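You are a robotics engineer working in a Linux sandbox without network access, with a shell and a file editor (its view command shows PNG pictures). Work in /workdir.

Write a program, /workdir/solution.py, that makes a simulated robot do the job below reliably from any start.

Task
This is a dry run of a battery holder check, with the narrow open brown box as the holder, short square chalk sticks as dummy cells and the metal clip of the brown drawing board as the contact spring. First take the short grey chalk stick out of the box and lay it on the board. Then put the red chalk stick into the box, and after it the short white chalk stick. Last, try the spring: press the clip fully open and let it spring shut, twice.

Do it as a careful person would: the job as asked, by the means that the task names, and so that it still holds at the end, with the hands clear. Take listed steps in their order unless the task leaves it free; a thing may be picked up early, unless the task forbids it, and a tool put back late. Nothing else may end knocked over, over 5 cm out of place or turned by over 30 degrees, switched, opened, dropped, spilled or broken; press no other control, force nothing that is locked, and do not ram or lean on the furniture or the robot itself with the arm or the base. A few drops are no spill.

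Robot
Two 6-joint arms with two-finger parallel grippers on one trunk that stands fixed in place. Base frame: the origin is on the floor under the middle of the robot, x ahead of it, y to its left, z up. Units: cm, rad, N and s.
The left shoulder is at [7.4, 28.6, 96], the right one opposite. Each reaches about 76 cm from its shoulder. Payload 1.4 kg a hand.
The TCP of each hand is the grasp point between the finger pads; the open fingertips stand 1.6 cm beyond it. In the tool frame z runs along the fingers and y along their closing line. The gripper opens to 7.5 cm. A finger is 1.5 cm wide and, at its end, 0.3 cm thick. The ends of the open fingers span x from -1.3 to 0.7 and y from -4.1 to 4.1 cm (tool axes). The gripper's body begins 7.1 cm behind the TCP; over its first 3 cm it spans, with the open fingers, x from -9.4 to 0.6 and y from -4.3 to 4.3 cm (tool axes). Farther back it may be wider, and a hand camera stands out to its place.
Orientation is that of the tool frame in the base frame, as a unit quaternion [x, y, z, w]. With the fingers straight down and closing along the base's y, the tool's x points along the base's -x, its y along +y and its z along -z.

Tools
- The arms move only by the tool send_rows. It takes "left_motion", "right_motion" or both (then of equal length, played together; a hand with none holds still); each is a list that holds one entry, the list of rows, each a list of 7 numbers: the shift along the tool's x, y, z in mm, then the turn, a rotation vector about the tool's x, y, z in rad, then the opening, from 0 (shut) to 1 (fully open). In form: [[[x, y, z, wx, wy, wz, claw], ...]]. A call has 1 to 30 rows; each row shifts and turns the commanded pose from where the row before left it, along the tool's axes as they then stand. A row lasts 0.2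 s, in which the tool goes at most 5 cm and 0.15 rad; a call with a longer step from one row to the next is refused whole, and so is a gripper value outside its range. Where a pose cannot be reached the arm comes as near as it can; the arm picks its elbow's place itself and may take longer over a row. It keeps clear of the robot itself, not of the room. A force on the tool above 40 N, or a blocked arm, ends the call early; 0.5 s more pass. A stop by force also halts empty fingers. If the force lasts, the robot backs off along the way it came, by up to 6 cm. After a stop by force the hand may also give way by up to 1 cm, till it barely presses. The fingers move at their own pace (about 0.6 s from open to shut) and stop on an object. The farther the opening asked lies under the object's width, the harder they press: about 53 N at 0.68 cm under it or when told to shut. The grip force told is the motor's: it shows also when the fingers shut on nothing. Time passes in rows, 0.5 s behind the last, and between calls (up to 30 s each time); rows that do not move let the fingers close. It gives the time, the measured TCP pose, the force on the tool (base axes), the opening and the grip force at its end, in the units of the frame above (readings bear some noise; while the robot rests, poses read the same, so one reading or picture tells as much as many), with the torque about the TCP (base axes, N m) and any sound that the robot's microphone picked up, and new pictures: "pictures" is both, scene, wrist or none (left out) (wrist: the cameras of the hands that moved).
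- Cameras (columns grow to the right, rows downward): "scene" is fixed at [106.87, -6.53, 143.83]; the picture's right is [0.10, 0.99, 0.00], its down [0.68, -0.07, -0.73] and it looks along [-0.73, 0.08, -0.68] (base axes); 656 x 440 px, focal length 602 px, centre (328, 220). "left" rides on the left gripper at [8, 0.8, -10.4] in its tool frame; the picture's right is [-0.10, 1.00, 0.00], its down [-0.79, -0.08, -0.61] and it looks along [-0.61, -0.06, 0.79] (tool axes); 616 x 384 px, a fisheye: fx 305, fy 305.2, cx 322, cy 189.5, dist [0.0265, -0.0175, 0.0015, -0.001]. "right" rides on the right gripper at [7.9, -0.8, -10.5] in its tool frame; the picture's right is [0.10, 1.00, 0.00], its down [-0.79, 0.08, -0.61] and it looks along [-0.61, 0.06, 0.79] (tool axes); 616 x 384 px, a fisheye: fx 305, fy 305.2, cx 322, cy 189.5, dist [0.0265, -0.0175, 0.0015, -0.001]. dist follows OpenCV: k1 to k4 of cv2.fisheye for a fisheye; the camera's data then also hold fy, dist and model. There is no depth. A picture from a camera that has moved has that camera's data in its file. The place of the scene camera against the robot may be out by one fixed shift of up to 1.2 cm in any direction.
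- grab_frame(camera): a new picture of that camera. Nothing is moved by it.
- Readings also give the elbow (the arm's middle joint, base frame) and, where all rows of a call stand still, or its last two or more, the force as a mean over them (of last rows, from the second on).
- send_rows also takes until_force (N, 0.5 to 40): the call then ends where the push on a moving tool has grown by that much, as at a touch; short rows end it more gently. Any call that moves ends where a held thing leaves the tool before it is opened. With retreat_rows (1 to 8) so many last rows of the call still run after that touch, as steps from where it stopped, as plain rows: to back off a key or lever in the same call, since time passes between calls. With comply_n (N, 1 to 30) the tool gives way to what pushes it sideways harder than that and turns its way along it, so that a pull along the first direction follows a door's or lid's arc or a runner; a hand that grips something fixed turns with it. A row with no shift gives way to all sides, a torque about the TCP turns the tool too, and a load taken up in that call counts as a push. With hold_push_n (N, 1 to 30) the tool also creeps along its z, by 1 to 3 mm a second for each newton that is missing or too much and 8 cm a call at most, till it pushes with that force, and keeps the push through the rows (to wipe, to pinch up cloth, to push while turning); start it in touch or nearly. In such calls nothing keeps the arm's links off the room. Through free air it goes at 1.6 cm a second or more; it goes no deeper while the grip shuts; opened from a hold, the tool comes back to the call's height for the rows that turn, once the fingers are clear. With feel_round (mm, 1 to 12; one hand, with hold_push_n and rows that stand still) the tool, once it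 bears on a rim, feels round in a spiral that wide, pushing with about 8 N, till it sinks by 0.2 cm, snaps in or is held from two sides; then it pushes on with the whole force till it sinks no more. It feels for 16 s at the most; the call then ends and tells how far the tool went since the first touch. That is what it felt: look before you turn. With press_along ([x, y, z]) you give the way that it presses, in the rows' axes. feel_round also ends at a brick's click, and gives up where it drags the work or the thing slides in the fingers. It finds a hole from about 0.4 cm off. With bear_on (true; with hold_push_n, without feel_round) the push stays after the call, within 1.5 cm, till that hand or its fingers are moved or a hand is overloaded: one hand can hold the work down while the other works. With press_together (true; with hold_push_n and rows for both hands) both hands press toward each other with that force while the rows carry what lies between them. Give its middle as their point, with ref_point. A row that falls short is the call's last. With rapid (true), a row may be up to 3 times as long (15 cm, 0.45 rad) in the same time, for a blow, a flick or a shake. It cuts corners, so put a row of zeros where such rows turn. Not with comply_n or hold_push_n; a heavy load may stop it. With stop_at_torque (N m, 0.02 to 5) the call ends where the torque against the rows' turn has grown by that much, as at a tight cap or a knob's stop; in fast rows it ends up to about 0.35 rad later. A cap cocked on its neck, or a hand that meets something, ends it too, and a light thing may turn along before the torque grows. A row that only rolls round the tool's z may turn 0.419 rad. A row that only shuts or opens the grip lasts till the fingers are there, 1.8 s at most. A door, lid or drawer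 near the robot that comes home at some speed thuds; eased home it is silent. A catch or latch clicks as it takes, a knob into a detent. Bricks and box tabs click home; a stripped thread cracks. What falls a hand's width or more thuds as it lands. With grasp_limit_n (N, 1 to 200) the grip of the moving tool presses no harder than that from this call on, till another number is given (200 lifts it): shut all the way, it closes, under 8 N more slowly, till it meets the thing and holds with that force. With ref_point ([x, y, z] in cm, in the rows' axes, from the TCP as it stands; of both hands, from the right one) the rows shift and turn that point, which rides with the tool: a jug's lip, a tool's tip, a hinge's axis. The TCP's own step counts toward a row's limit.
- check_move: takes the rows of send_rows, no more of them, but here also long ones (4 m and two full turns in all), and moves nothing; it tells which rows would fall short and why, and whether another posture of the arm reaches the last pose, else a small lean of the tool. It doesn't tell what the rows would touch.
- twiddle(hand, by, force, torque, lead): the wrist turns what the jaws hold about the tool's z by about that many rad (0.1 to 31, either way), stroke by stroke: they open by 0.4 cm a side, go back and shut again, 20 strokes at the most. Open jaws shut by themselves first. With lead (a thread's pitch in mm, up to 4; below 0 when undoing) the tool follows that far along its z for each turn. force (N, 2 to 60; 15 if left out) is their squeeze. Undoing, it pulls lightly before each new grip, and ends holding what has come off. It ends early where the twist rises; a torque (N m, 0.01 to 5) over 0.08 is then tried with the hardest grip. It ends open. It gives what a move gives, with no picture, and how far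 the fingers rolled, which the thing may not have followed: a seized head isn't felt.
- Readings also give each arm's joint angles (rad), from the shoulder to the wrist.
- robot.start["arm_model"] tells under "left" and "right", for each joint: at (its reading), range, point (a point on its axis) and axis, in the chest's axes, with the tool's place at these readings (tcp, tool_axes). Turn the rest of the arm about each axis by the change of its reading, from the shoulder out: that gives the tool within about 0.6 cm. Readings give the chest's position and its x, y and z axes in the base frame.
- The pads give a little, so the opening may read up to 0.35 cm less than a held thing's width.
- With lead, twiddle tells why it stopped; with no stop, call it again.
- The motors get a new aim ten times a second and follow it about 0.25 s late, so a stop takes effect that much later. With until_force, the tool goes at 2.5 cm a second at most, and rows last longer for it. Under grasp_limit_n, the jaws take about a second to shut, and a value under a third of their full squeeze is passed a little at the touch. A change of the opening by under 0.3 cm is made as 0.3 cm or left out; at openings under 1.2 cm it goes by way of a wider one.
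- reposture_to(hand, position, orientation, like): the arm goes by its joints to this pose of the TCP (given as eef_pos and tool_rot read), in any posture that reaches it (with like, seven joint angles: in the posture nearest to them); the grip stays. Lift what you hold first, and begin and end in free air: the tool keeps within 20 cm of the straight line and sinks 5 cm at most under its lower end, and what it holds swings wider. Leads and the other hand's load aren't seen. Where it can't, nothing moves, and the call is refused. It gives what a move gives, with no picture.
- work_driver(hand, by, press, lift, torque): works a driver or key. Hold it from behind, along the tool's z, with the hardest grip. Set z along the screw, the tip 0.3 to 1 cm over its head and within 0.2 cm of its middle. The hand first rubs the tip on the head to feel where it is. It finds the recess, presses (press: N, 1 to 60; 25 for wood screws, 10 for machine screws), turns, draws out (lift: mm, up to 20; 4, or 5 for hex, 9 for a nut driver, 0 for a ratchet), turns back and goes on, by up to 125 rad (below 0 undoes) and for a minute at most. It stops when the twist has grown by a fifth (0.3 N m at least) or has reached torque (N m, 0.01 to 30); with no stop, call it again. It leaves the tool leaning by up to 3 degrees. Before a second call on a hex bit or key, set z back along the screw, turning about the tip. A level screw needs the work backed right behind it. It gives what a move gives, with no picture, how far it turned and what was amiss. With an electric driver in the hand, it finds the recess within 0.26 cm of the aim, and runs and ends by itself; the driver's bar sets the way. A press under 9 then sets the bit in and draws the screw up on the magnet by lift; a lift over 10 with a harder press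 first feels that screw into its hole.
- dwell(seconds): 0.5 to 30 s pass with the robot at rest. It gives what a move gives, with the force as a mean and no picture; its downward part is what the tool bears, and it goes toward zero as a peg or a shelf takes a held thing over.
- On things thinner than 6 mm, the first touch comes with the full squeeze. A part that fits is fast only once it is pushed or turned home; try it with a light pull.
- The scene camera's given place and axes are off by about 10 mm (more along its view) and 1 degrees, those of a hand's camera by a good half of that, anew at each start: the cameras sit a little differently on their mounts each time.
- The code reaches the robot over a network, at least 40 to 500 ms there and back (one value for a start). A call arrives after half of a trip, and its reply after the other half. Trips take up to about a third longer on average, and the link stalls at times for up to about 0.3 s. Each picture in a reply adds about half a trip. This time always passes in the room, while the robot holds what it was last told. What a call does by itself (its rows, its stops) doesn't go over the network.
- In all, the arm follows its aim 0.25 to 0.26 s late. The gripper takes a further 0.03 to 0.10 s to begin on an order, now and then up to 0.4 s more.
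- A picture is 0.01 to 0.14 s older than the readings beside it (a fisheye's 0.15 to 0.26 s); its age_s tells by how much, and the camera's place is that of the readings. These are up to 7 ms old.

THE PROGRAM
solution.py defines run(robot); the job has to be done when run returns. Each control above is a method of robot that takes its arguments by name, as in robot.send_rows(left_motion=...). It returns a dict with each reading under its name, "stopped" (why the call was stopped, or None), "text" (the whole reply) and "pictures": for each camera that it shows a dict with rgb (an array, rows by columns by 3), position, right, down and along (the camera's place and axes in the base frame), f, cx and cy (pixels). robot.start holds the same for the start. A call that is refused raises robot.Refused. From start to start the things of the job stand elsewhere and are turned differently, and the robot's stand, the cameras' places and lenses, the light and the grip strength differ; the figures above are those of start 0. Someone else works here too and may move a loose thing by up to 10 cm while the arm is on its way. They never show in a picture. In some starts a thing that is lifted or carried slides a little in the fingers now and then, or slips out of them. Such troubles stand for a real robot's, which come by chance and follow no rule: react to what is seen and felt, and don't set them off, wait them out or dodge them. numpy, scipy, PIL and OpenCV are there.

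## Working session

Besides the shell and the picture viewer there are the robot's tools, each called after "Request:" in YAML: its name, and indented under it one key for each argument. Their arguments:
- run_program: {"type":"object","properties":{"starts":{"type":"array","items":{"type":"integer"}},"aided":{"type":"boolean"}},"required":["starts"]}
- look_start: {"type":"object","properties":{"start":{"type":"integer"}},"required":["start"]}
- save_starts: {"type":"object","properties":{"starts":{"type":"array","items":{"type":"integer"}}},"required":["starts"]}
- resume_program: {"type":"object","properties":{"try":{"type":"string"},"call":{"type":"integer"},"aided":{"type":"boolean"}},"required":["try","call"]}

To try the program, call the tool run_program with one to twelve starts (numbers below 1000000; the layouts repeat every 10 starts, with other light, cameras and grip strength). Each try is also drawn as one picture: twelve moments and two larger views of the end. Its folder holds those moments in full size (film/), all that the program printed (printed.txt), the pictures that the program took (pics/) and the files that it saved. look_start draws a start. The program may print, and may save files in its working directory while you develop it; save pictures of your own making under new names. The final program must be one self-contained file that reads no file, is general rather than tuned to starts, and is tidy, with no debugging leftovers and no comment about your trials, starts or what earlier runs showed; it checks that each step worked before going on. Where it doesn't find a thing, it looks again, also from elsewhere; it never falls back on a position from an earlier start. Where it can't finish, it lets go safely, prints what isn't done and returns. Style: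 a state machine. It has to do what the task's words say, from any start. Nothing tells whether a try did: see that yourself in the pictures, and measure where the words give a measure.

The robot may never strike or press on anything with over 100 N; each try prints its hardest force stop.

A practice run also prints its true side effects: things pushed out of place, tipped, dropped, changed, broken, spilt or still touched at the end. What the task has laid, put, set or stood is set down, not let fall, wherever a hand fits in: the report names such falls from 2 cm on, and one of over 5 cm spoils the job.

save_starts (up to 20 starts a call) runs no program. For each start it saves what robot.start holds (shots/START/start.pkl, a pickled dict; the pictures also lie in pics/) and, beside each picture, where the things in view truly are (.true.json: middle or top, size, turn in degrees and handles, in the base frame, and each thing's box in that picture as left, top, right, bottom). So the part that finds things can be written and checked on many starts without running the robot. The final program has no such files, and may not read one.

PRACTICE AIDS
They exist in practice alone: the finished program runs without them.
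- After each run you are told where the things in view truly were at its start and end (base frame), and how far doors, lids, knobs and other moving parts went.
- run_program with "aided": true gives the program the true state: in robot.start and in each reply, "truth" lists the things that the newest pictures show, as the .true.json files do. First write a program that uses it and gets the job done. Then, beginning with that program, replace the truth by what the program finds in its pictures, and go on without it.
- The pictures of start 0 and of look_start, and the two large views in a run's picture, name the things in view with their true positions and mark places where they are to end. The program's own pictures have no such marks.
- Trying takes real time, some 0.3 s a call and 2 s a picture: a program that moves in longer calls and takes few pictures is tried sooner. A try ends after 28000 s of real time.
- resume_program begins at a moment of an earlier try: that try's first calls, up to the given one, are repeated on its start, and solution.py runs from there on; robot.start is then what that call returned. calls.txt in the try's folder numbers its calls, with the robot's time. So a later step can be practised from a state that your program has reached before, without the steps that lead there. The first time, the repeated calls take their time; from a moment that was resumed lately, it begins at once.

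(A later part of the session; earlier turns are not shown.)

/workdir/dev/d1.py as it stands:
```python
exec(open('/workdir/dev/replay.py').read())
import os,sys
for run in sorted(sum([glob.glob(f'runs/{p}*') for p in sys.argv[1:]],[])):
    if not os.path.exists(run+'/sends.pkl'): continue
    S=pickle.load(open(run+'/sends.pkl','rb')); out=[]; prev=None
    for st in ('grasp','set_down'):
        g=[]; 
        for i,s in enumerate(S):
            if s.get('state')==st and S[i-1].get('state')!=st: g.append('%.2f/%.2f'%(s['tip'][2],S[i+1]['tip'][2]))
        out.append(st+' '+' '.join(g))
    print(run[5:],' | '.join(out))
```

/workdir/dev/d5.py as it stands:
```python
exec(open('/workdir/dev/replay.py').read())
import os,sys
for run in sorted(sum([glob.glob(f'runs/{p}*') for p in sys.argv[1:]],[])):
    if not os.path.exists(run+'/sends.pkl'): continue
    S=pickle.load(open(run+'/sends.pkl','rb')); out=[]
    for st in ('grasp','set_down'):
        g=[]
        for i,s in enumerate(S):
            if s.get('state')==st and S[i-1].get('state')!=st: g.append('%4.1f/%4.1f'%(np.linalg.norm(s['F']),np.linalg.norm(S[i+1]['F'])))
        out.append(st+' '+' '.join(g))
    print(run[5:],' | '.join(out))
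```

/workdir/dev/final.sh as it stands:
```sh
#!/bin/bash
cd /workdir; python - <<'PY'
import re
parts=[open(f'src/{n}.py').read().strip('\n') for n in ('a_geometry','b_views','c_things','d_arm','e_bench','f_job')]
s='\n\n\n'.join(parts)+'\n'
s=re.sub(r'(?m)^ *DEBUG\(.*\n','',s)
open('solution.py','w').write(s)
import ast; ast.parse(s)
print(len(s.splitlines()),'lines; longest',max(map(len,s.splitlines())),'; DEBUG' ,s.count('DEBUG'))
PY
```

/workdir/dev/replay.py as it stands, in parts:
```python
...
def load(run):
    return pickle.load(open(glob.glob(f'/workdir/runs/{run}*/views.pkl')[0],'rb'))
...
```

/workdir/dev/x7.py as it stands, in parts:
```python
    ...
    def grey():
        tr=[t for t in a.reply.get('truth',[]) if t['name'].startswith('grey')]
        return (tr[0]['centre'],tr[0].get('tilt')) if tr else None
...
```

```bash
cd /workdir && python dev/d1.py 067 && python dev/d5.py 067 && grep -c '!!' runs/067_*/out.txt; for d in runs/067_*; do echo -n "${d#runs/} "; awk '/^   press /{last=$0} /^   released/{n=split(last,a,"]"); split(a[2],b," "); split(last,c," "); printf "[F%s rise %s shut %s] ", c[2], b[1], $2} END{print ""}' $d/out.txt; done; dev/final.sh; cp solution.py tmp/solution_v63_final.py; grep -nE "open\(|pickle|truth|DEBUG|aided" solution.py; ls runs | tail -5
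```

```text
067_start302 grasp 0.56/0.48 0.19/0.21 0.10/0.03 | set_down 1.31/1.22 0.47/0.30 0.57/0.41
067_start303 grasp 0.60/0.44 0.24/0.22 0.14/0.09 | set_down 0.98/0.81 0.59/0.56 0.58/0.53
067_start456 grasp 0.34/0.37 0.15/0.15 0.06/0.02 | set_down 0.76/0.63 0.27/0.25 0.18/0.13
067_start458 grasp 0.48/0.50 0.10/0.06 0.08/0.07 | set_down 1.13/1.08 0.52/0.28 0.80/0.46
067_start302 grasp 11.6/13.6  6.0/10.2  3.7/ 6.8 | set_down  4.7/ 7.6  3.2/ 4.7  3.0/ 4.8
067_start303 grasp  4.4/ 6.4  3.5/ 6.6  5.0/10.2 | set_down  2.8/ 8.4  2.0/ 8.8  2.9/ 8.2
067_start456 grasp  4.9/ 6.2  7.5/ 6.7  4.3/ 6.4 | set_down  3.4/ 7.9  4.7/ 5.3  3.7/ 6.7
067_start458 grasp  4.8/ 7.3  3.9/ 6.9  4.0/ 5.1 | set_down  3.8/ 7.0  4.6/ 6.3  3.8/ 5.5
runs/067_start302/out.txt:0
runs/067_start303/out.txt:0
runs/067_start456/out.txt:0
runs/067_start458/out.txt:0
067_start302 [F23.0 rise 1.14 shut 1.45] [F23.0 rise 1.11 shut 1.41] 
067_start303 [F23.0 rise 1.07 shut 1.35] [F23.0 rise 1.12 shut 1.3] 
067_start456 [F26.0 rise 1.23 shut 1.37] [F26.0 rise 1.21 shut 1.4] 
067_start458 [F23.0 rise 1.14 shut 1.52] [F23.0 rise 1.1 shut 1.45] 
1498 lines; longest 120 ; DEBUG 0
066_start472
067_start302
067_start303
067_start456
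067_start458
```

Request:
run_program:
  starts: [1000,1001,1002,1003,1004,1005,1006,1007,1008,1009]
  aided: false

```text
start 1000: the program ran to its end; ended at 254 s after 162 calls; force stops 0; side effects: none; picture: runs/068_start1000/film.png
truly, at the start (base frame, cm): grey pastel stick middle [63.0, -19.0, 76.5], turned 0.0 degrees; drawing board top [49.8, 16.4, 76.4], turned -176.0 degrees; sanguine pastel stick middle [43.8, -15.2, 76.3], turned -47.0 degrees; willow box top [63.0, -19.0, 76.1], turned -90.0 degrees; white pastel stick middle [52.5, -20.3, 76.3], turned 3.0 degrees; drawing board clip middle [50.9, 1.0, 77.4], turned to -0.0 degrees (shut 0.0, open 32.0); drawing board middle [49.9, 15.2, 76.9], turned -176.0 degrees; willow charcoal box middle [63.0, -19.0, 76.9], turned -90.0 degrees
truly, at the end (base frame, cm): grey pastel stick middle [47.4, 9.0, 76.7], turned 43.0 degrees; drawing board top [49.8, 16.4, 76.4], turned -176.0 degrees; sanguine pastel stick middle [63.1, -22.7, 76.5], turned -90.0 degrees; willow box top [62.5, -19.4, 76.1], turned -90.0 degrees; white pastel stick middle [62.9, -16.0, 76.5], turned 90.0 degrees; drawing board clip middle [50.9, 1.0, 77.4], turned to -0.0 degrees (shut 0.0, open 32.0); drawing board middle [49.9, 15.2, 76.9], turned -176.0 degrees
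truly, parts that move: drawing board clip turns from 0 (shut) to 32 (open) degrees: -0 at the start, -0 to 32 on the way, -0 at the end
The job is done.

start 1001: the program ran to its end; ended at 261 s after 140 calls; force stops 0; side effects: none; picture: runs/068_start1001/film.png
truly, at the start (base frame, cm): grey pastel stick middle [58.0, -14.0, 76.5], turned 0.0 degrees; drawing board top [44.4, 14.1, 76.4], turned -178.0 degrees; sanguine pastel stick middle [40.9, -14.7, 76.3], turned 22.0 degrees; willow box top [58.0, -14.0, 76.1], turned -90.0 degrees; white pastel stick middle [51.6, -15.3, 76.3], turned 142.0 degrees; drawing board clip middle [45.1, -1.3, 77.4], turned to -0.0 degrees (shut 0.0, open 32.0); drawing board middle [44.5, 12.9, 76.9], turned -178.0 degrees; willow charcoal box middle [58.0, -14.0, 76.9], turned -90.0 degrees
truly, at the end (base frame, cm): grey pastel stick middle [44.5, 9.6, 76.7], turned 44.0 degrees; drawing board top [44.5, 14.1, 76.4], turned -178.0 degrees; sanguine pastel stick middle [58.3, -17.2, 76.5], turned 90.0 degrees; willow box top [57.6, -14.0, 76.1], turned -90.0 degrees; white pastel stick middle [58.4, -10.0, 76.5], turned -90.0 degrees; drawing board clip middle [45.1, -1.3, 77.4], turned to -0.0 degrees (shut 0.0, open 32.0); drawing board middle [44.5, 12.9, 76.9], turned -178.0 degrees
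truly, parts that move: drawing board clip turns from 0 (shut) to 32 (open) degrees: -0 at the start, -0 to 32 on the way, -0 at the end
The job is done.

start 1002: the program ran to its end; ended at 262 s after 160 calls; force stops 0; side effects: none; picture: runs/068_start1002/film.png
truly, at the start (base frame, cm): grey pastel stick middle [58.0, -9.0, 76.5], turned 0.0 degrees; drawing board top [48.0, 21.2, 76.4], turned 180.0 degrees; sanguine pastel stick middle [47.9, -2.2, 76.3], turned 161.0 degrees; willow box top [58.0, -9.0, 76.1], turned -90.0 degrees; white pastel stick middle [50.6, -7.9, 76.3], turned -41.0 degrees; drawing board clip middle [48.0, 5.8, 77.4], turned to -0.0 degrees (shut 0.0, open 32.0); drawing board middle [48.0, 20.0, 76.9], turned 180.0 degrees; willow charcoal box middle [58.0, -9.0, 76.9], turned -90.0 degrees; soft charcoal pencil middle [71.7, -22.5, 76.3], turned -170.0 degrees; medium charcoal pencil middle [75.0, -23.6, 76.3], turned -168.0 degrees
truly, at the end (base frame, cm): grey pastel stick middle [42.8, 13.2, 76.7], turned 50.0 degrees; drawing board top [48.0, 21.2, 76.4], turned 180.0 degrees; sanguine pastel stick middle [57.7, -12.7, 76.5], turned -90.0 degrees; willow box top [57.6, -9.5, 76.1], turned -90.0 degrees; white pastel stick middle [58.1, -6.0, 76.5], turned 91.0 degrees; drawing board clip middle [48.0, 5.8, 77.4], turned to -0.0 degrees (shut 0.0, open 32.0); drawing board middle [48.0, 20.0, 76.9], turned 180.0 degrees
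truly, parts that move: drawing board clip turns from 0 (shut) to 32 (open) degrees: -0 at the start, -0 to 32 on the way, -0 at the end
The job is done.

start 1003: the program ran to its end; ended at 266 s after 149 calls; force stops 0; side effects: none; picture: runs/068_start1003/film.png
truly, at the start (base frame, cm): grey pastel stick middle [63.0, -14.0, 76.5], turned 0.0 degrees; drawing board top [52.4, 11.7, 76.4], turned -3.0 degrees; sanguine pastel stick middle [54.0, -11.9, 76.3], turned -170.0 degrees; willow box top [63.0, -14.0, 76.1], turned -90.0 degrees; white pastel stick middle [47.8, -10.0, 76.3], turned 104.0 degrees; drawing board clip middle [53.0, 27.1, 77.4], turned to -0.0 degrees (shut 0.0, open 32.0); drawing board middle [52.4, 12.9, 76.9], turned -3.0 degrees; willow charcoal box middle [63.0, -14.0, 76.9], turned -90.0 degrees; soft charcoal pencil middle [76.7, -27.5, 76.3], turned -170.0 degrees
truly, at the end (base frame, cm): grey pastel stick middle [51.9, 6.8, 76.7], turned 39.0 degrees; drawing board top [52.4, 11.7, 76.4], turned -3.0 degrees; sanguine pastel stick middle [63.5, -16.9, 76.5], turned -89.0 degrees; willow box top [62.6, -13.9, 76.1], turned -90.0 degrees; white pastel stick middle [63.3, -10.2, 76.5], turned 93.0 degrees; drawing board clip middle [53.0, 27.1, 77.4], turned to -0.0 degrees (shut 0.0, open 32.0); drawing board middle [52.4, 12.9, 76.9], turned -3.0 degrees
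truly, parts that move: drawing board clip turns from 0 (shut) to 32 (open) degrees: -0 at the start, -0 to 32 on the way, -0 at the end
The job is done.

start 1004: the program ran to its end; ended at 266 s after 171 calls; force stops 0; side effects: none; picture: runs/068_start1004/film.png
truly, at the start (base frame, cm): grey pastel stick middle [53.0, -14.0, 76.5], turned 0.0 degrees; drawing board top [41.0, 16.1, 76.4], turned 1.0 degrees; sanguine pastel stick middle [32.2, -5.7, 76.3], turned 90.0 degrees; willow box top [53.0, -14.0, 76.1], turned -90.0 degrees; white pastel stick middle [37.7, -9.3, 76.3], turned 65.0 degrees; drawing board clip middle [40.7, 31.5, 77.4], turned to -0.0 degrees (shut 0.0, open 32.0); drawing board middle [41.0, 17.3, 76.9], turned 1.0 degrees; sandpaper block middle [62.0, -52.0, 76.4], turned -70.0 degrees; willow charcoal box middle [53.0, -14.0, 76.9], turned -90.0 degrees; sponge middle [60.5, -76.0, 77.6]; vinyl eraser middle [71.0, -43.0, 76.6], turned 15.0 degrees; finished leaf study middle [71.5, 24.5, 76.0], its own corners [[56.1, 34.2, 76.0], [57.2, 13.2, 76.0], [86.9, 14.8, 76.2], [85.8, 35.8, 76.0]], 100% lying open; soft charcoal pencil middle [66.7, -27.5, 76.3], turned -170.0 degrees; thin paper stump middle [73.0, -64.5, 76.4], turned 5.0 degrees; small blending brush middle [74.0, -60.0, 76.4], turned -13.0 degrees
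truly, at the end (base frame, cm): grey pastel stick middle [40.0, 11.7, 76.7], turned 51.0 degrees; drawing board top [41.0, 16.1, 76.4], turned 1.0 degrees; sanguine pastel stick middle [52.6, -17.4, 76.5], turned 90.0 degrees; willow box top [52.8, -14.1, 76.1], turned -90.0 degrees; white pastel stick middle [52.8, -10.6, 76.5], turned 90.0 degrees; drawing board clip middle [40.7, 31.5, 77.4], turned to -0.0 degrees (shut 0.0, open 32.0); drawing board middle [41.0, 17.3, 76.9], turned 1.0 degrees; willow charcoal box middle [52.8, -14.1, 76.9], turned -90.0 degrees
truly, parts that move: drawing board clip turns from 0 (shut) to 32 (open) degrees: -0 at the start, -0 to 32 on the way, -0 at the end
The job is done.

start 1005: the program ran to its end; ended at 269 s after 160 calls; force stops 0; side effects: none; picture: runs/068_start1005/film.png
truly, at the start (base frame, cm): grey pastel stick middle [58.0, -14.0, 76.5], turned 0.0 degrees; drawing board top [48.0, 16.2, 76.4], turned 180.0 degrees; sanguine pastel stick middle [49.8, -7.1, 76.3], turned -2.0 degrees; willow box top [58.0, -14.0, 76.1], turned -90.0 degrees; white pastel stick middle [38.7, -13.0, 76.3], turned 147.0 degrees; drawing board clip middle [48.0, 0.8, 77.4], turned to -0.0 degrees (shut 0.0, open 32.0); drawing board middle [48.0, 15.0, 76.9], turned 180.0 degrees; willow charcoal box middle [58.0, -14.0, 76.9], turned -90.0 degrees; soft charcoal pencil middle [71.7, -27.5, 76.3], turned -170.0 degrees
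truly, at the end (base frame, cm): grey pastel stick middle [41.7, 9.5, 76.7], turned 48.0 degrees; drawing board top [48.0, 16.2, 76.4], turned 180.0 degrees; sanguine pastel stick middle [57.9, -17.2, 76.5], turned 89.0 degrees; willow box top [57.7, -14.1, 76.1], turned -91.0 degrees; white pastel stick middle [58.4, -10.2, 76.5], turned -89.0 degrees; drawing board clip middle [48.0, 0.8, 77.4], turned to -0.0 degrees (shut 0.0, open 32.0); drawing board middle [48.0, 15.0, 76.9], turned 180.0 degrees
truly, parts that move: drawing board clip turns from 0 (shut) to 32 (open) degrees: -0 at the start, -0 to 32 on the way, -0 at the end
The job is done.

start 1006: the program ran to its end; ended at 247 s after 167 calls; force stops 0; side effects: none; picture: runs/068_start1006/film.png
truly, at the start (base frame, cm): grey pastel stick middle [53.0, -14.0, 76.5], turned 0.0 degrees; drawing board top [39.0, 18.2, 76.4], turned 4.0 degrees; sanguine pastel stick middle [33.3, -16.6, 76.3], turned 52.0 degrees; willow box top [53.0, -14.0, 76.1], turned -90.0 degrees; white pastel stick middle [44.3, -15.2, 76.3], turned 95.0 degrees; drawing board clip middle [38.0, 33.6, 77.4], turned to -0.0 degrees (shut 0.0, open 32.0); drawing board middle [38.9, 19.4, 76.9], turned 4.0 degrees; sandpaper block middle [62.0, -52.0, 76.4], turned -70.0 degrees; sponge middle [60.5, -76.0, 77.6]; willow charcoal box middle [53.0, -14.0, 76.9], turned -90.0 degrees; finished leaf study middle [71.5, 24.5, 76.0], its own corners [[56.1, 34.2, 76.0], [57.2, 13.2, 76.0], [86.9, 14.8, 76.2], [85.8, 35.7, 76.0]], 100% lying open; vinyl eraser middle [71.0, -43.0, 76.6], turned 15.0 degrees; soft charcoal pencil middle [66.7, -27.5, 76.3], turned -170.0 degrees
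truly, at the end (base frame, cm): grey pastel stick middle [39.1, 13.1, 76.7], turned 53.0 degrees; drawing board top [39.0, 18.2, 76.4], turned 4.0 degrees; sanguine pastel stick middle [52.8, -17.0, 76.5], turned 90.0 degrees; willow box top [52.8, -13.9, 76.1], turned -90.0 degrees; white pastel stick middle [52.8, -10.0, 76.5], turned 91.0 degrees; drawing board clip middle [38.0, 33.6, 77.4], turned to -0.0 degrees (shut 0.0, open 32.0); drawing board middle [38.9, 19.4, 76.9], turned 4.0 degrees; willow charcoal box middle [52.8, -13.9, 76.9], turned -90.0 degrees
truly, parts that move: drawing board clip turns from 0 (shut) to 32 (open) degrees: -0 at the start, -0 to 32 on the way, -0 at the end
The job is done.

start 1007: the program ran to its end; ended at 262 s after 147 calls; force stops 0; side effects: none; picture: runs/068_start1007/film.png
truly, at the start (base frame, cm): grey pastel stick middle [58.0, -14.0, 76.5], turned 0.0 degrees; drawing board top [48.0, 16.2, 76.4], turned 180.0 degrees; sanguine pastel stick middle [46.7, -21.0, 76.3], turned 177.0 degrees; willow box top [58.0, -14.0, 76.1], turned -90.0 degrees; white pastel stick middle [38.5, -16.1, 76.3], turned 31.0 degrees; drawing board clip middle [48.0, 0.8, 77.4], turned to -0.0 degrees (shut 0.0, open 32.0); drawing board middle [48.0, 15.0, 76.9], turned 180.0 degrees; willow charcoal box middle [58.0, -14.0, 76.9], turned -90.0 degrees; soft charcoal pencil middle [71.7, -27.5, 76.3], turned -170.0 degrees
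truly, at the end (base frame, cm): grey pastel stick middle [44.1, 9.0, 76.7], turned 46.0 degrees; drawing board top [48.0, 16.2, 76.4], turned 180.0 degrees; sanguine pastel stick middle [58.3, -17.6, 76.5], turned 91.0 degrees; willow box top [57.7, -14.2, 76.1], turned -90.0 degrees; white pastel stick middle [58.6, -10.5, 76.5], turned 93.0 degrees; drawing board clip middle [48.0, 0.8, 77.4], turned to -0.0 degrees (shut 0.0, open 32.0); drawing board middle [48.0, 15.0, 76.9], turned 180.0 degrees
truly, parts that move: drawing board clip turns from 0 (shut) to 32 (open) degrees: -0 at the start, -0 to 32 on the way, -0 at the end; compass leg turns from 0 (shut) to 45 (open) degrees: 0 at the start, 0 to 0 on the way, 0 at the end
The job is done.

start 1008: the program ran to its end; ended at 289 s after 158 calls; force stops 0; side effects: none; picture: runs/068_start1008/film.png
truly, at the start (base frame, cm): grey pastel stick middle [58.0, -9.0, 76.5], turned 0.0 degrees; drawing board top [44.2, 22.5, 76.4], turned 172.0 degrees; sanguine pastel stick middle [49.0, -15.0, 76.3], turned 88.0 degrees; willow box top [58.0, -9.0, 76.1], turned -90.0 degrees; white pastel stick middle [34.7, -12.4, 76.3], turned -114.0 degrees; drawing board clip middle [42.1, 7.2, 77.4], turned to -0.0 degrees (shut 0.0, open 32.0); drawing board middle [44.0, 21.3, 76.9], turned 172.0 degrees; willow charcoal box middle [58.0, -9.0, 76.9], turned -90.0 degrees; soft charcoal pencil middle [71.7, -22.5, 76.3], turned -170.0 degrees
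truly, at the end (base frame, cm): grey pastel stick middle [38.2, 15.7, 76.7], turned 54.0 degrees; drawing board top [44.2, 22.5, 76.4], turned 172.0 degrees; sanguine pastel stick middle [58.3, -12.3, 76.5], turned 93.0 degrees; willow box top [57.5, -9.3, 76.1], turned -90.0 degrees; white pastel stick middle [58.2, -5.7, 76.5], turned -88.0 degrees; drawing board clip middle [42.1, 7.2, 77.4], turned to -0.0 degrees (shut 0.0, open 32.0); drawing board middle [44.0, 21.3, 76.9], turned 172.0 degrees
truly, parts that move: drawing board clip turns from 0 (shut) to 32 (open) degrees: -0 at the start, -0 to 32 on the way, -0 at the end
The job is done.

start 1009: the program ran to its end; ended at 282 s after 182 calls; force stops 0; side effects: none; picture: runs/068_start1009/film.png
truly, at the start (base frame, cm): grey pastel stick middle [58.0, -14.0, 76.5], turned 0.0 degrees; drawing board top [45.1, 14.7, 76.4], turned 13.0 degrees; sanguine pastel stick middle [43.7, -7.6, 76.3], turned -172.0 degrees; willow box top [58.0, -14.0, 76.1], turned -90.0 degrees; white pastel stick middle [41.5, -13.1, 76.3], turned 53.0 degrees; drawing board clip middle [41.6, 29.8, 77.4], turned to -0.0 degrees (shut 0.0, open 32.0); drawing board middle [44.8, 15.9, 76.9], turned 13.0 degrees; sandpaper block middle [67.0, -52.0, 76.4], turned -70.0 degrees; willow charcoal box middle [58.0, -14.0, 76.9], turned -90.0 degrees; sponge middle [65.5, -76.0, 77.6]
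truly, at the end (base frame, cm): grey pastel stick middle [43.8, 8.4, 76.7], turned 46.0 degrees; drawing board top [45.1, 14.7, 76.4], turned 13.0 degrees; sanguine pastel stick middle [57.5, -17.0, 76.5], turned 90.0 degrees; willow box top [57.6, -14.0, 76.1], turned -90.0 degrees; white pastel stick middle [57.8, -10.5, 76.5], turned 92.0 degrees; drawing board clip middle [41.6, 29.8, 77.4], turned to -0.0 degrees (shut 0.0, open 32.0); drawing board middle [44.8, 15.9, 76.9], turned 13.0 degrees
truly, parts that move: drawing board clip turns from 0 (shut) to 32 (open) degrees: -0 at the start, -0 to 32 on the way, -0 at the end
The job is done.
```

```bash
cd /workdir && cmp solution.py tmp/solution_v63_final.py && cmp solution.py runs/068_start1000/solution.py && echo same; cat runs/068_*/printed.txt | sort | uniq -c; ls runs/068_start1000 runs/068_start1000/pics | head -70; cat $(ls runs/068_start1000/pics/*_left.json | tail -1); python - <<'E'
import numpy as np
# start: grey(x,y,yaw) board(x,y,yaw) red white box
D={1000:[(47.4,9.0,43),(49.8,16.4,-176),(63.1,-22.7,-90),(62.9,-16.0,90),(62.5,-19.4,-90)],
1001:[(44.5,9.6,44),(44.5,14.1,-178),(58.3,-17.2,90),(58.4,-10.0,-90),(57.6,-14.0,-90)],
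1002:[(42.8,13.2,50),(48.0,21.2,180),(57.7,-12.7,-90),(58.1,-6.0,91),(57.6,-9.5,-90)],
1003:[(51.9,6.8,39),(52.4,11.7,-3),(63.5,-16.9,-89),(63.3,-10.2,93),(62.6,-13.9,-90)],
1004:[(40.0,11.7,51),(41.0,16.1,1),(52.6,-17.4,90),(52.8,-10.6,90),(52.8,-14.1,-90)],
1005:[(41.7,9.5,48),(48.0,16.2,180),(57.9,-17.2,89),(58.4,-10.2,-89),(57.7,-14.1,-91)],
1006:[(39.1,13.1,53),(39.0,18.2,4),(52.8,-17.0,90),(52.8,-10.0,91),(52.8,-13.9,-90)],
1007:[(44.1,9.0,46),(48.0,16.2,180),(58.3,-17.6,91),(58.6,-10.5,93),(57.7,-14.2,-90)],
1008:[(38.2,15.7,54),(44.2,22.5,172),(58.3,-12.3,93),(58.2,-5.7,-88),(57.5,-9.3,-90)],
1009:[(43.8,8.4,46),(45.1,14.7,13),(57.5,-17.0,90),(57.8,-10.5,92),(57.6,-14.0,-90)]}
def R(a): a=np.radians(a); return np.array([[np.cos(a),-np.sin(a)],[np.sin(a),np.cos(a)]])
def inset(s,L,h,half):
    c=np.array([[i*L/2,j*.315] for i in(-1,1) for j in(-1,1)])@R(s[2]).T+s[:2]
    return (np.array(half)-np.abs((c-h[:2])@R(h[2]))).min()
for k,(g,b,r,w,x) in D.items(): print(k,'grey inside board edge %.1f'%inset(g,4.7,b,(12.5,16.3)),'red inside box %.2f'%inset(r,6.5,x,(7.35,2.35)),'white %.2f'%inset(w,5.6,x,(7.35,2.35)))
E
```

```text
same
     10 The job is done.
runs/068_start1000:
calls.txt
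film
film.png
pics
printed.txt
solution.py

runs/068_start1000/pics:
000_left.json
000_left.png
000_right.json
000_right.png
000_scene.json
000_scene.png
006_scene.json
006_scene.png
008_right.json
008_right.png
011_right.json
011_right.png
014_right.json
014_right.png
017_right.json
017_right.png
019_right.json
019_right.png
039_right.json
039_right.png
043_right.json
043_right.png
045_right.json
045_right.png
054_right.json
054_right.png
057_right.json
057_right.png
060_right.json
060_right.png
082_right.json
082_right.png
085_right.json
085_right.png
095_right.json
095_right.png
097_right.json
097_right.png
100_right.json
100_right.png
128_right.json
128_right.png
131_right.json
131_right.png
139_right.json
139_right.png
142_scene.json
142_scene.png
144_left.json
144_left.png
147_left.json
147_left.png
149_left.json
149_left.png
152_left.json
152_left.png
155_left.json
155_left.png
157_left.json
157_left.png
159_left.json
{"position": [50.57, 9.27, 90.76], "right": [0.9877, -0.0453, 0.1495], "down": [-0.1469, -0.5951, 0.7902], "along": [0.0531, -0.8024, -0.5944], "f": 305.0, "cx": 322.0, "cy": 189.5, "fy": 305.2, "dist": [0.0265, -0.0175, 0.0015, -0.001], "model": "fisheye", "age_s": 0.25}1000 grey inside board edge 7.4 red inside box 0.80 white 1.15
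1001 grey inside board edge 10.0 red inside box 0.90 white 0.55
1002 grey inside board edge 5.5 red inside box 0.90 white 1.04
1003 grey inside board edge 9.6 red inside box 1.08 white 0.84
1004 grey inside board edge 9.7 red inside box 0.80 white 1.05
1005 grey inside board edge 4.4 red inside box 1.00 white 0.63
1006 grey inside board edge 9.2 red inside box 1.00 white 0.64
1007 grey inside board edge 6.7 red inside box 0.69 white 0.84
1008 grey inside board edge 6.1 red inside box 1.07 white 0.94
1009 grey inside board edge 7.7 red inside box 1.10 white 1.04
```

View /workdir/runs/068_start1003/film.png

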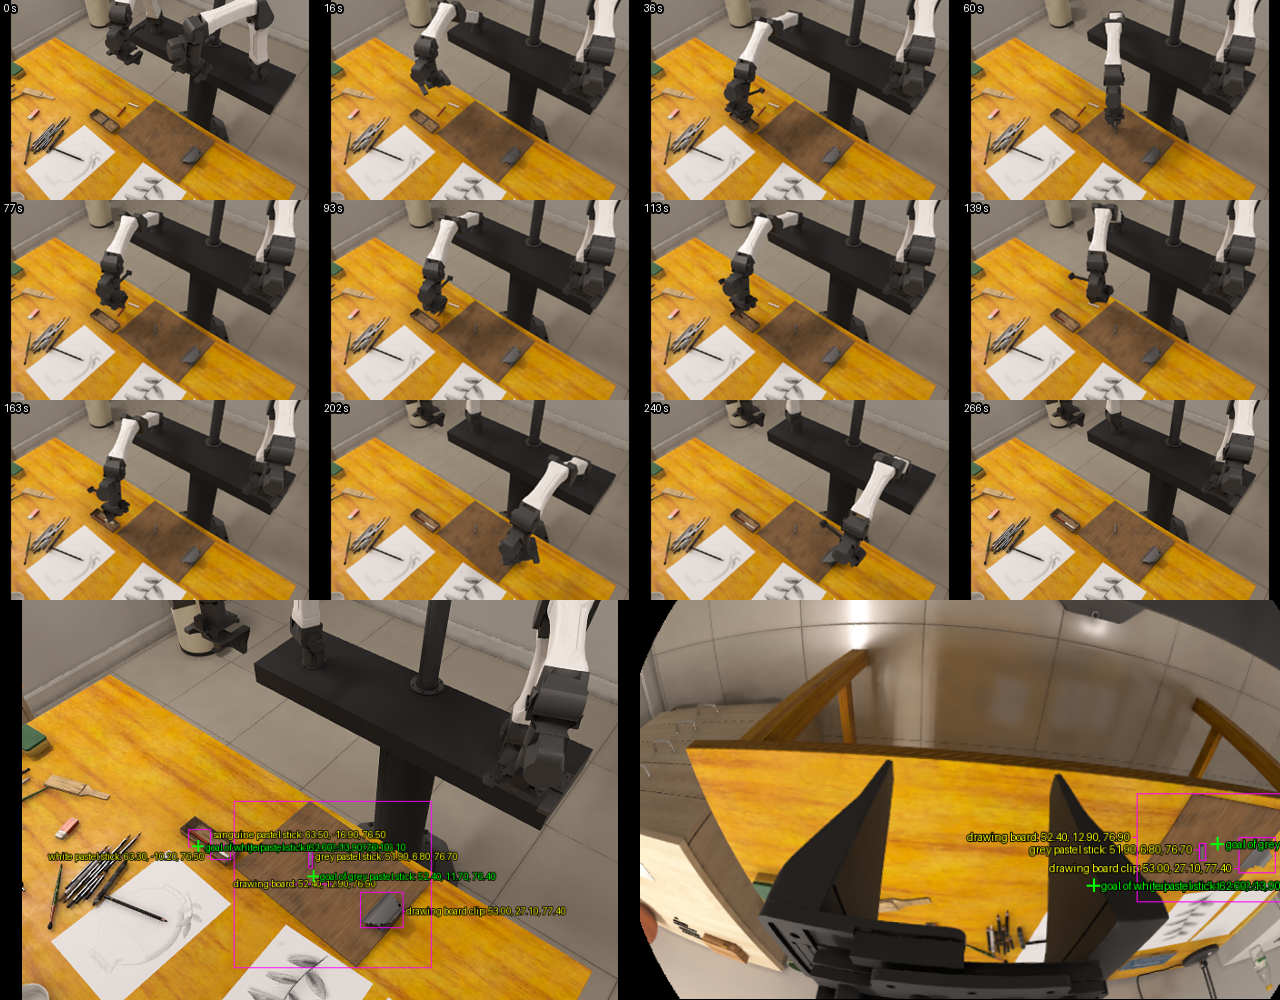

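```bash
cd /workdir && cat > dev/presses.py <<'E'
import glob,json,sys,numpy as np
from PIL import Image,ImageDraw
rows=[]
for run in sorted(glob.glob(f'runs/{sys.argv[1]}*')):
    fs=sorted(glob.glob(run+'/pics/*_left.json'))[1:]
    z=np.array([json.load(open(f))['position'][2] for f in fs])
    ups=[i for i in range(4,len(z)) if z[i]-z[i-1]>2.0 and z[i-1]<z[i-4]+0.05 and z[i-4]-z[i-1]<2.2]
    print(run[5:],'presses',len(ups),'camera z',' '.join('%.1f'%v for v in z[-22:]))
    row=[]
    for i in ups:
        j=i-1
        while z[j-1]-z[j]<1.5 and j>0: j-=1
        row+=[fs[j],fs[i-1],fs[i]]
    rows.append((run[-4:],row))
W,H=216,135
im=Image.new('RGB',(W*6,H*len(rows)))
for r,(n,row) in enumerate(rows):
    for c,f in enumerate(row[:6]):
        im.paste(Image.open(f[:-4]+'png').convert('RGB').crop((100,40,540,315)).resize((W,H)),(c*W,r*H))
        ImageDraw.Draw(im).text((c*W+3,r*H+2),n+' '+['touch','pressed','released'][c%3]+' %d'%(c//3+1),fill=(0,255,255))
im.save('tmp/presses.png')
E
python dev/presses.py 068
```

```text
068_start1000 presses 2 camera z 102.7 96.5 92.7 90.4 88.7 88.7 88.6 88.2 87.2 87.1 86.9 90.9 91.5 88.7 88.7 88.7 88.0 87.2 87.0 86.9 90.8
068_start1001 presses 2 camera z 102.6 98.2 94.9 92.0 90.0 89.9 89.8 89.4 88.4 88.3 88.1 92.4 92.6 89.9 89.8 89.8 89.3 88.3 88.2 88.2 92.4
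068_start1002 presses 2 camera z 103.5 99.3 95.0 99.5 93.4 91.1 91.0 91.0 90.4 89.5 89.4 89.3 93.7 93.9 91.2 91.1 91.0 90.6 89.5 89.2 89.2 93.2
068_start1003 presses 2 camera z 102.7 98.5 95.3 93.3 91.4 91.3 91.2 90.6 89.8 89.6 89.5 93.9 93.7 91.4 91.3 91.2 90.7 89.7 89.6 89.4 93.9
068_start1004 presses 2 camera z 96.1 100.4 93.8 91.1 91.0 91.0 90.9 90.0 89.4 89.4 89.3 94.1 93.7 91.1 91.0 91.0 90.8 89.9 89.5 89.4 89.4 94.2
068_start1005 presses 2 camera z 102.6 97.2 93.5 91.3 89.7 89.7 89.6 88.9 88.1 88.1 87.9 91.8 91.9 89.7 89.6 89.4 88.6 88.1 88.0 87.9 91.8
068_start1006 presses 2 camera z 96.0 99.9 93.1 90.8 90.8 90.8 90.5 89.7 89.3 89.2 89.2 93.1 93.0 90.8 90.8 90.8 90.5 89.6 89.3 89.3 89.2 93.2
068_start1007 presses 2 camera z 102.4 97.0 93.5 91.7 89.6 89.5 89.4 88.8 87.9 87.8 87.7 92.0 92.0 89.6 89.5 89.4 88.9 88.0 87.8 87.7 91.8
068_start1008 presses 2 camera z 102.7 98.9 95.7 93.5 91.5 91.4 91.4 91.0 90.0 89.8 89.8 93.7 93.9 91.5 91.4 91.4 91.0 89.9 89.8 89.8 94.0
068_start1009 presses 2 camera z 103.0 98.9 96.0 93.8 91.3 91.3 91.3 90.8 90.0 89.8 89.8 89.6 94.4 93.9 91.3 91.3 91.2 90.8 89.8 89.7 89.7 94.2
```

View /workdir/tmp/presses.png

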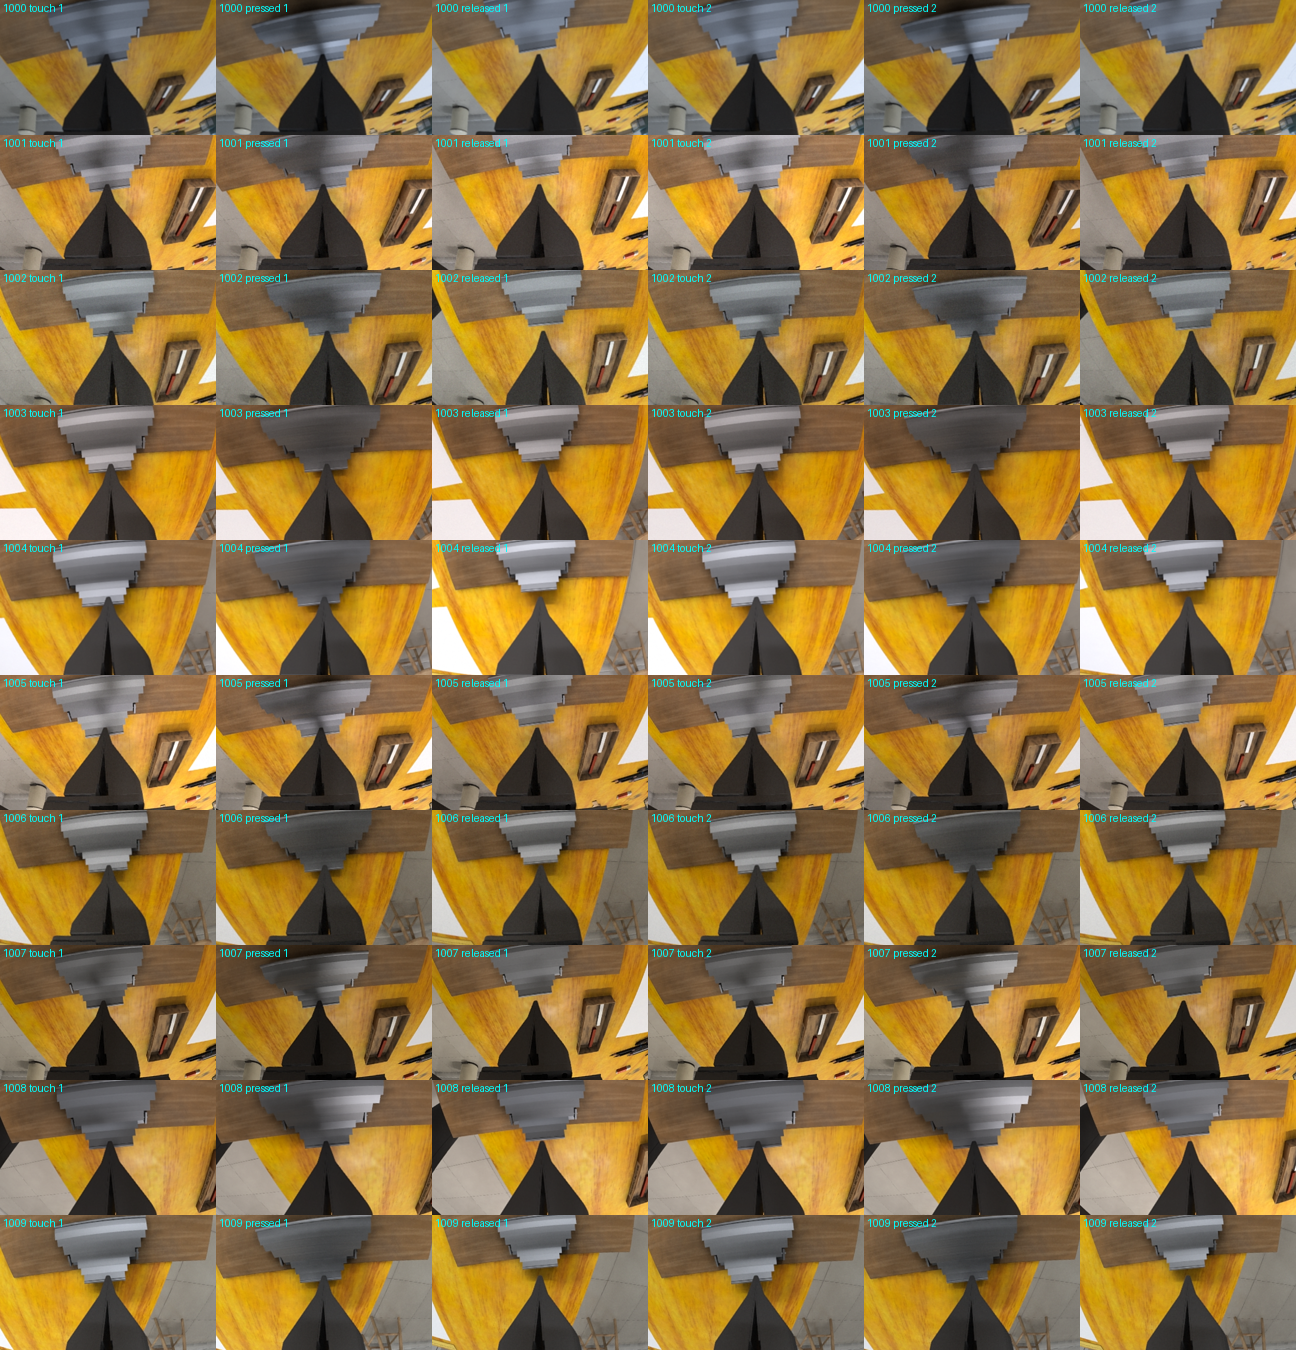

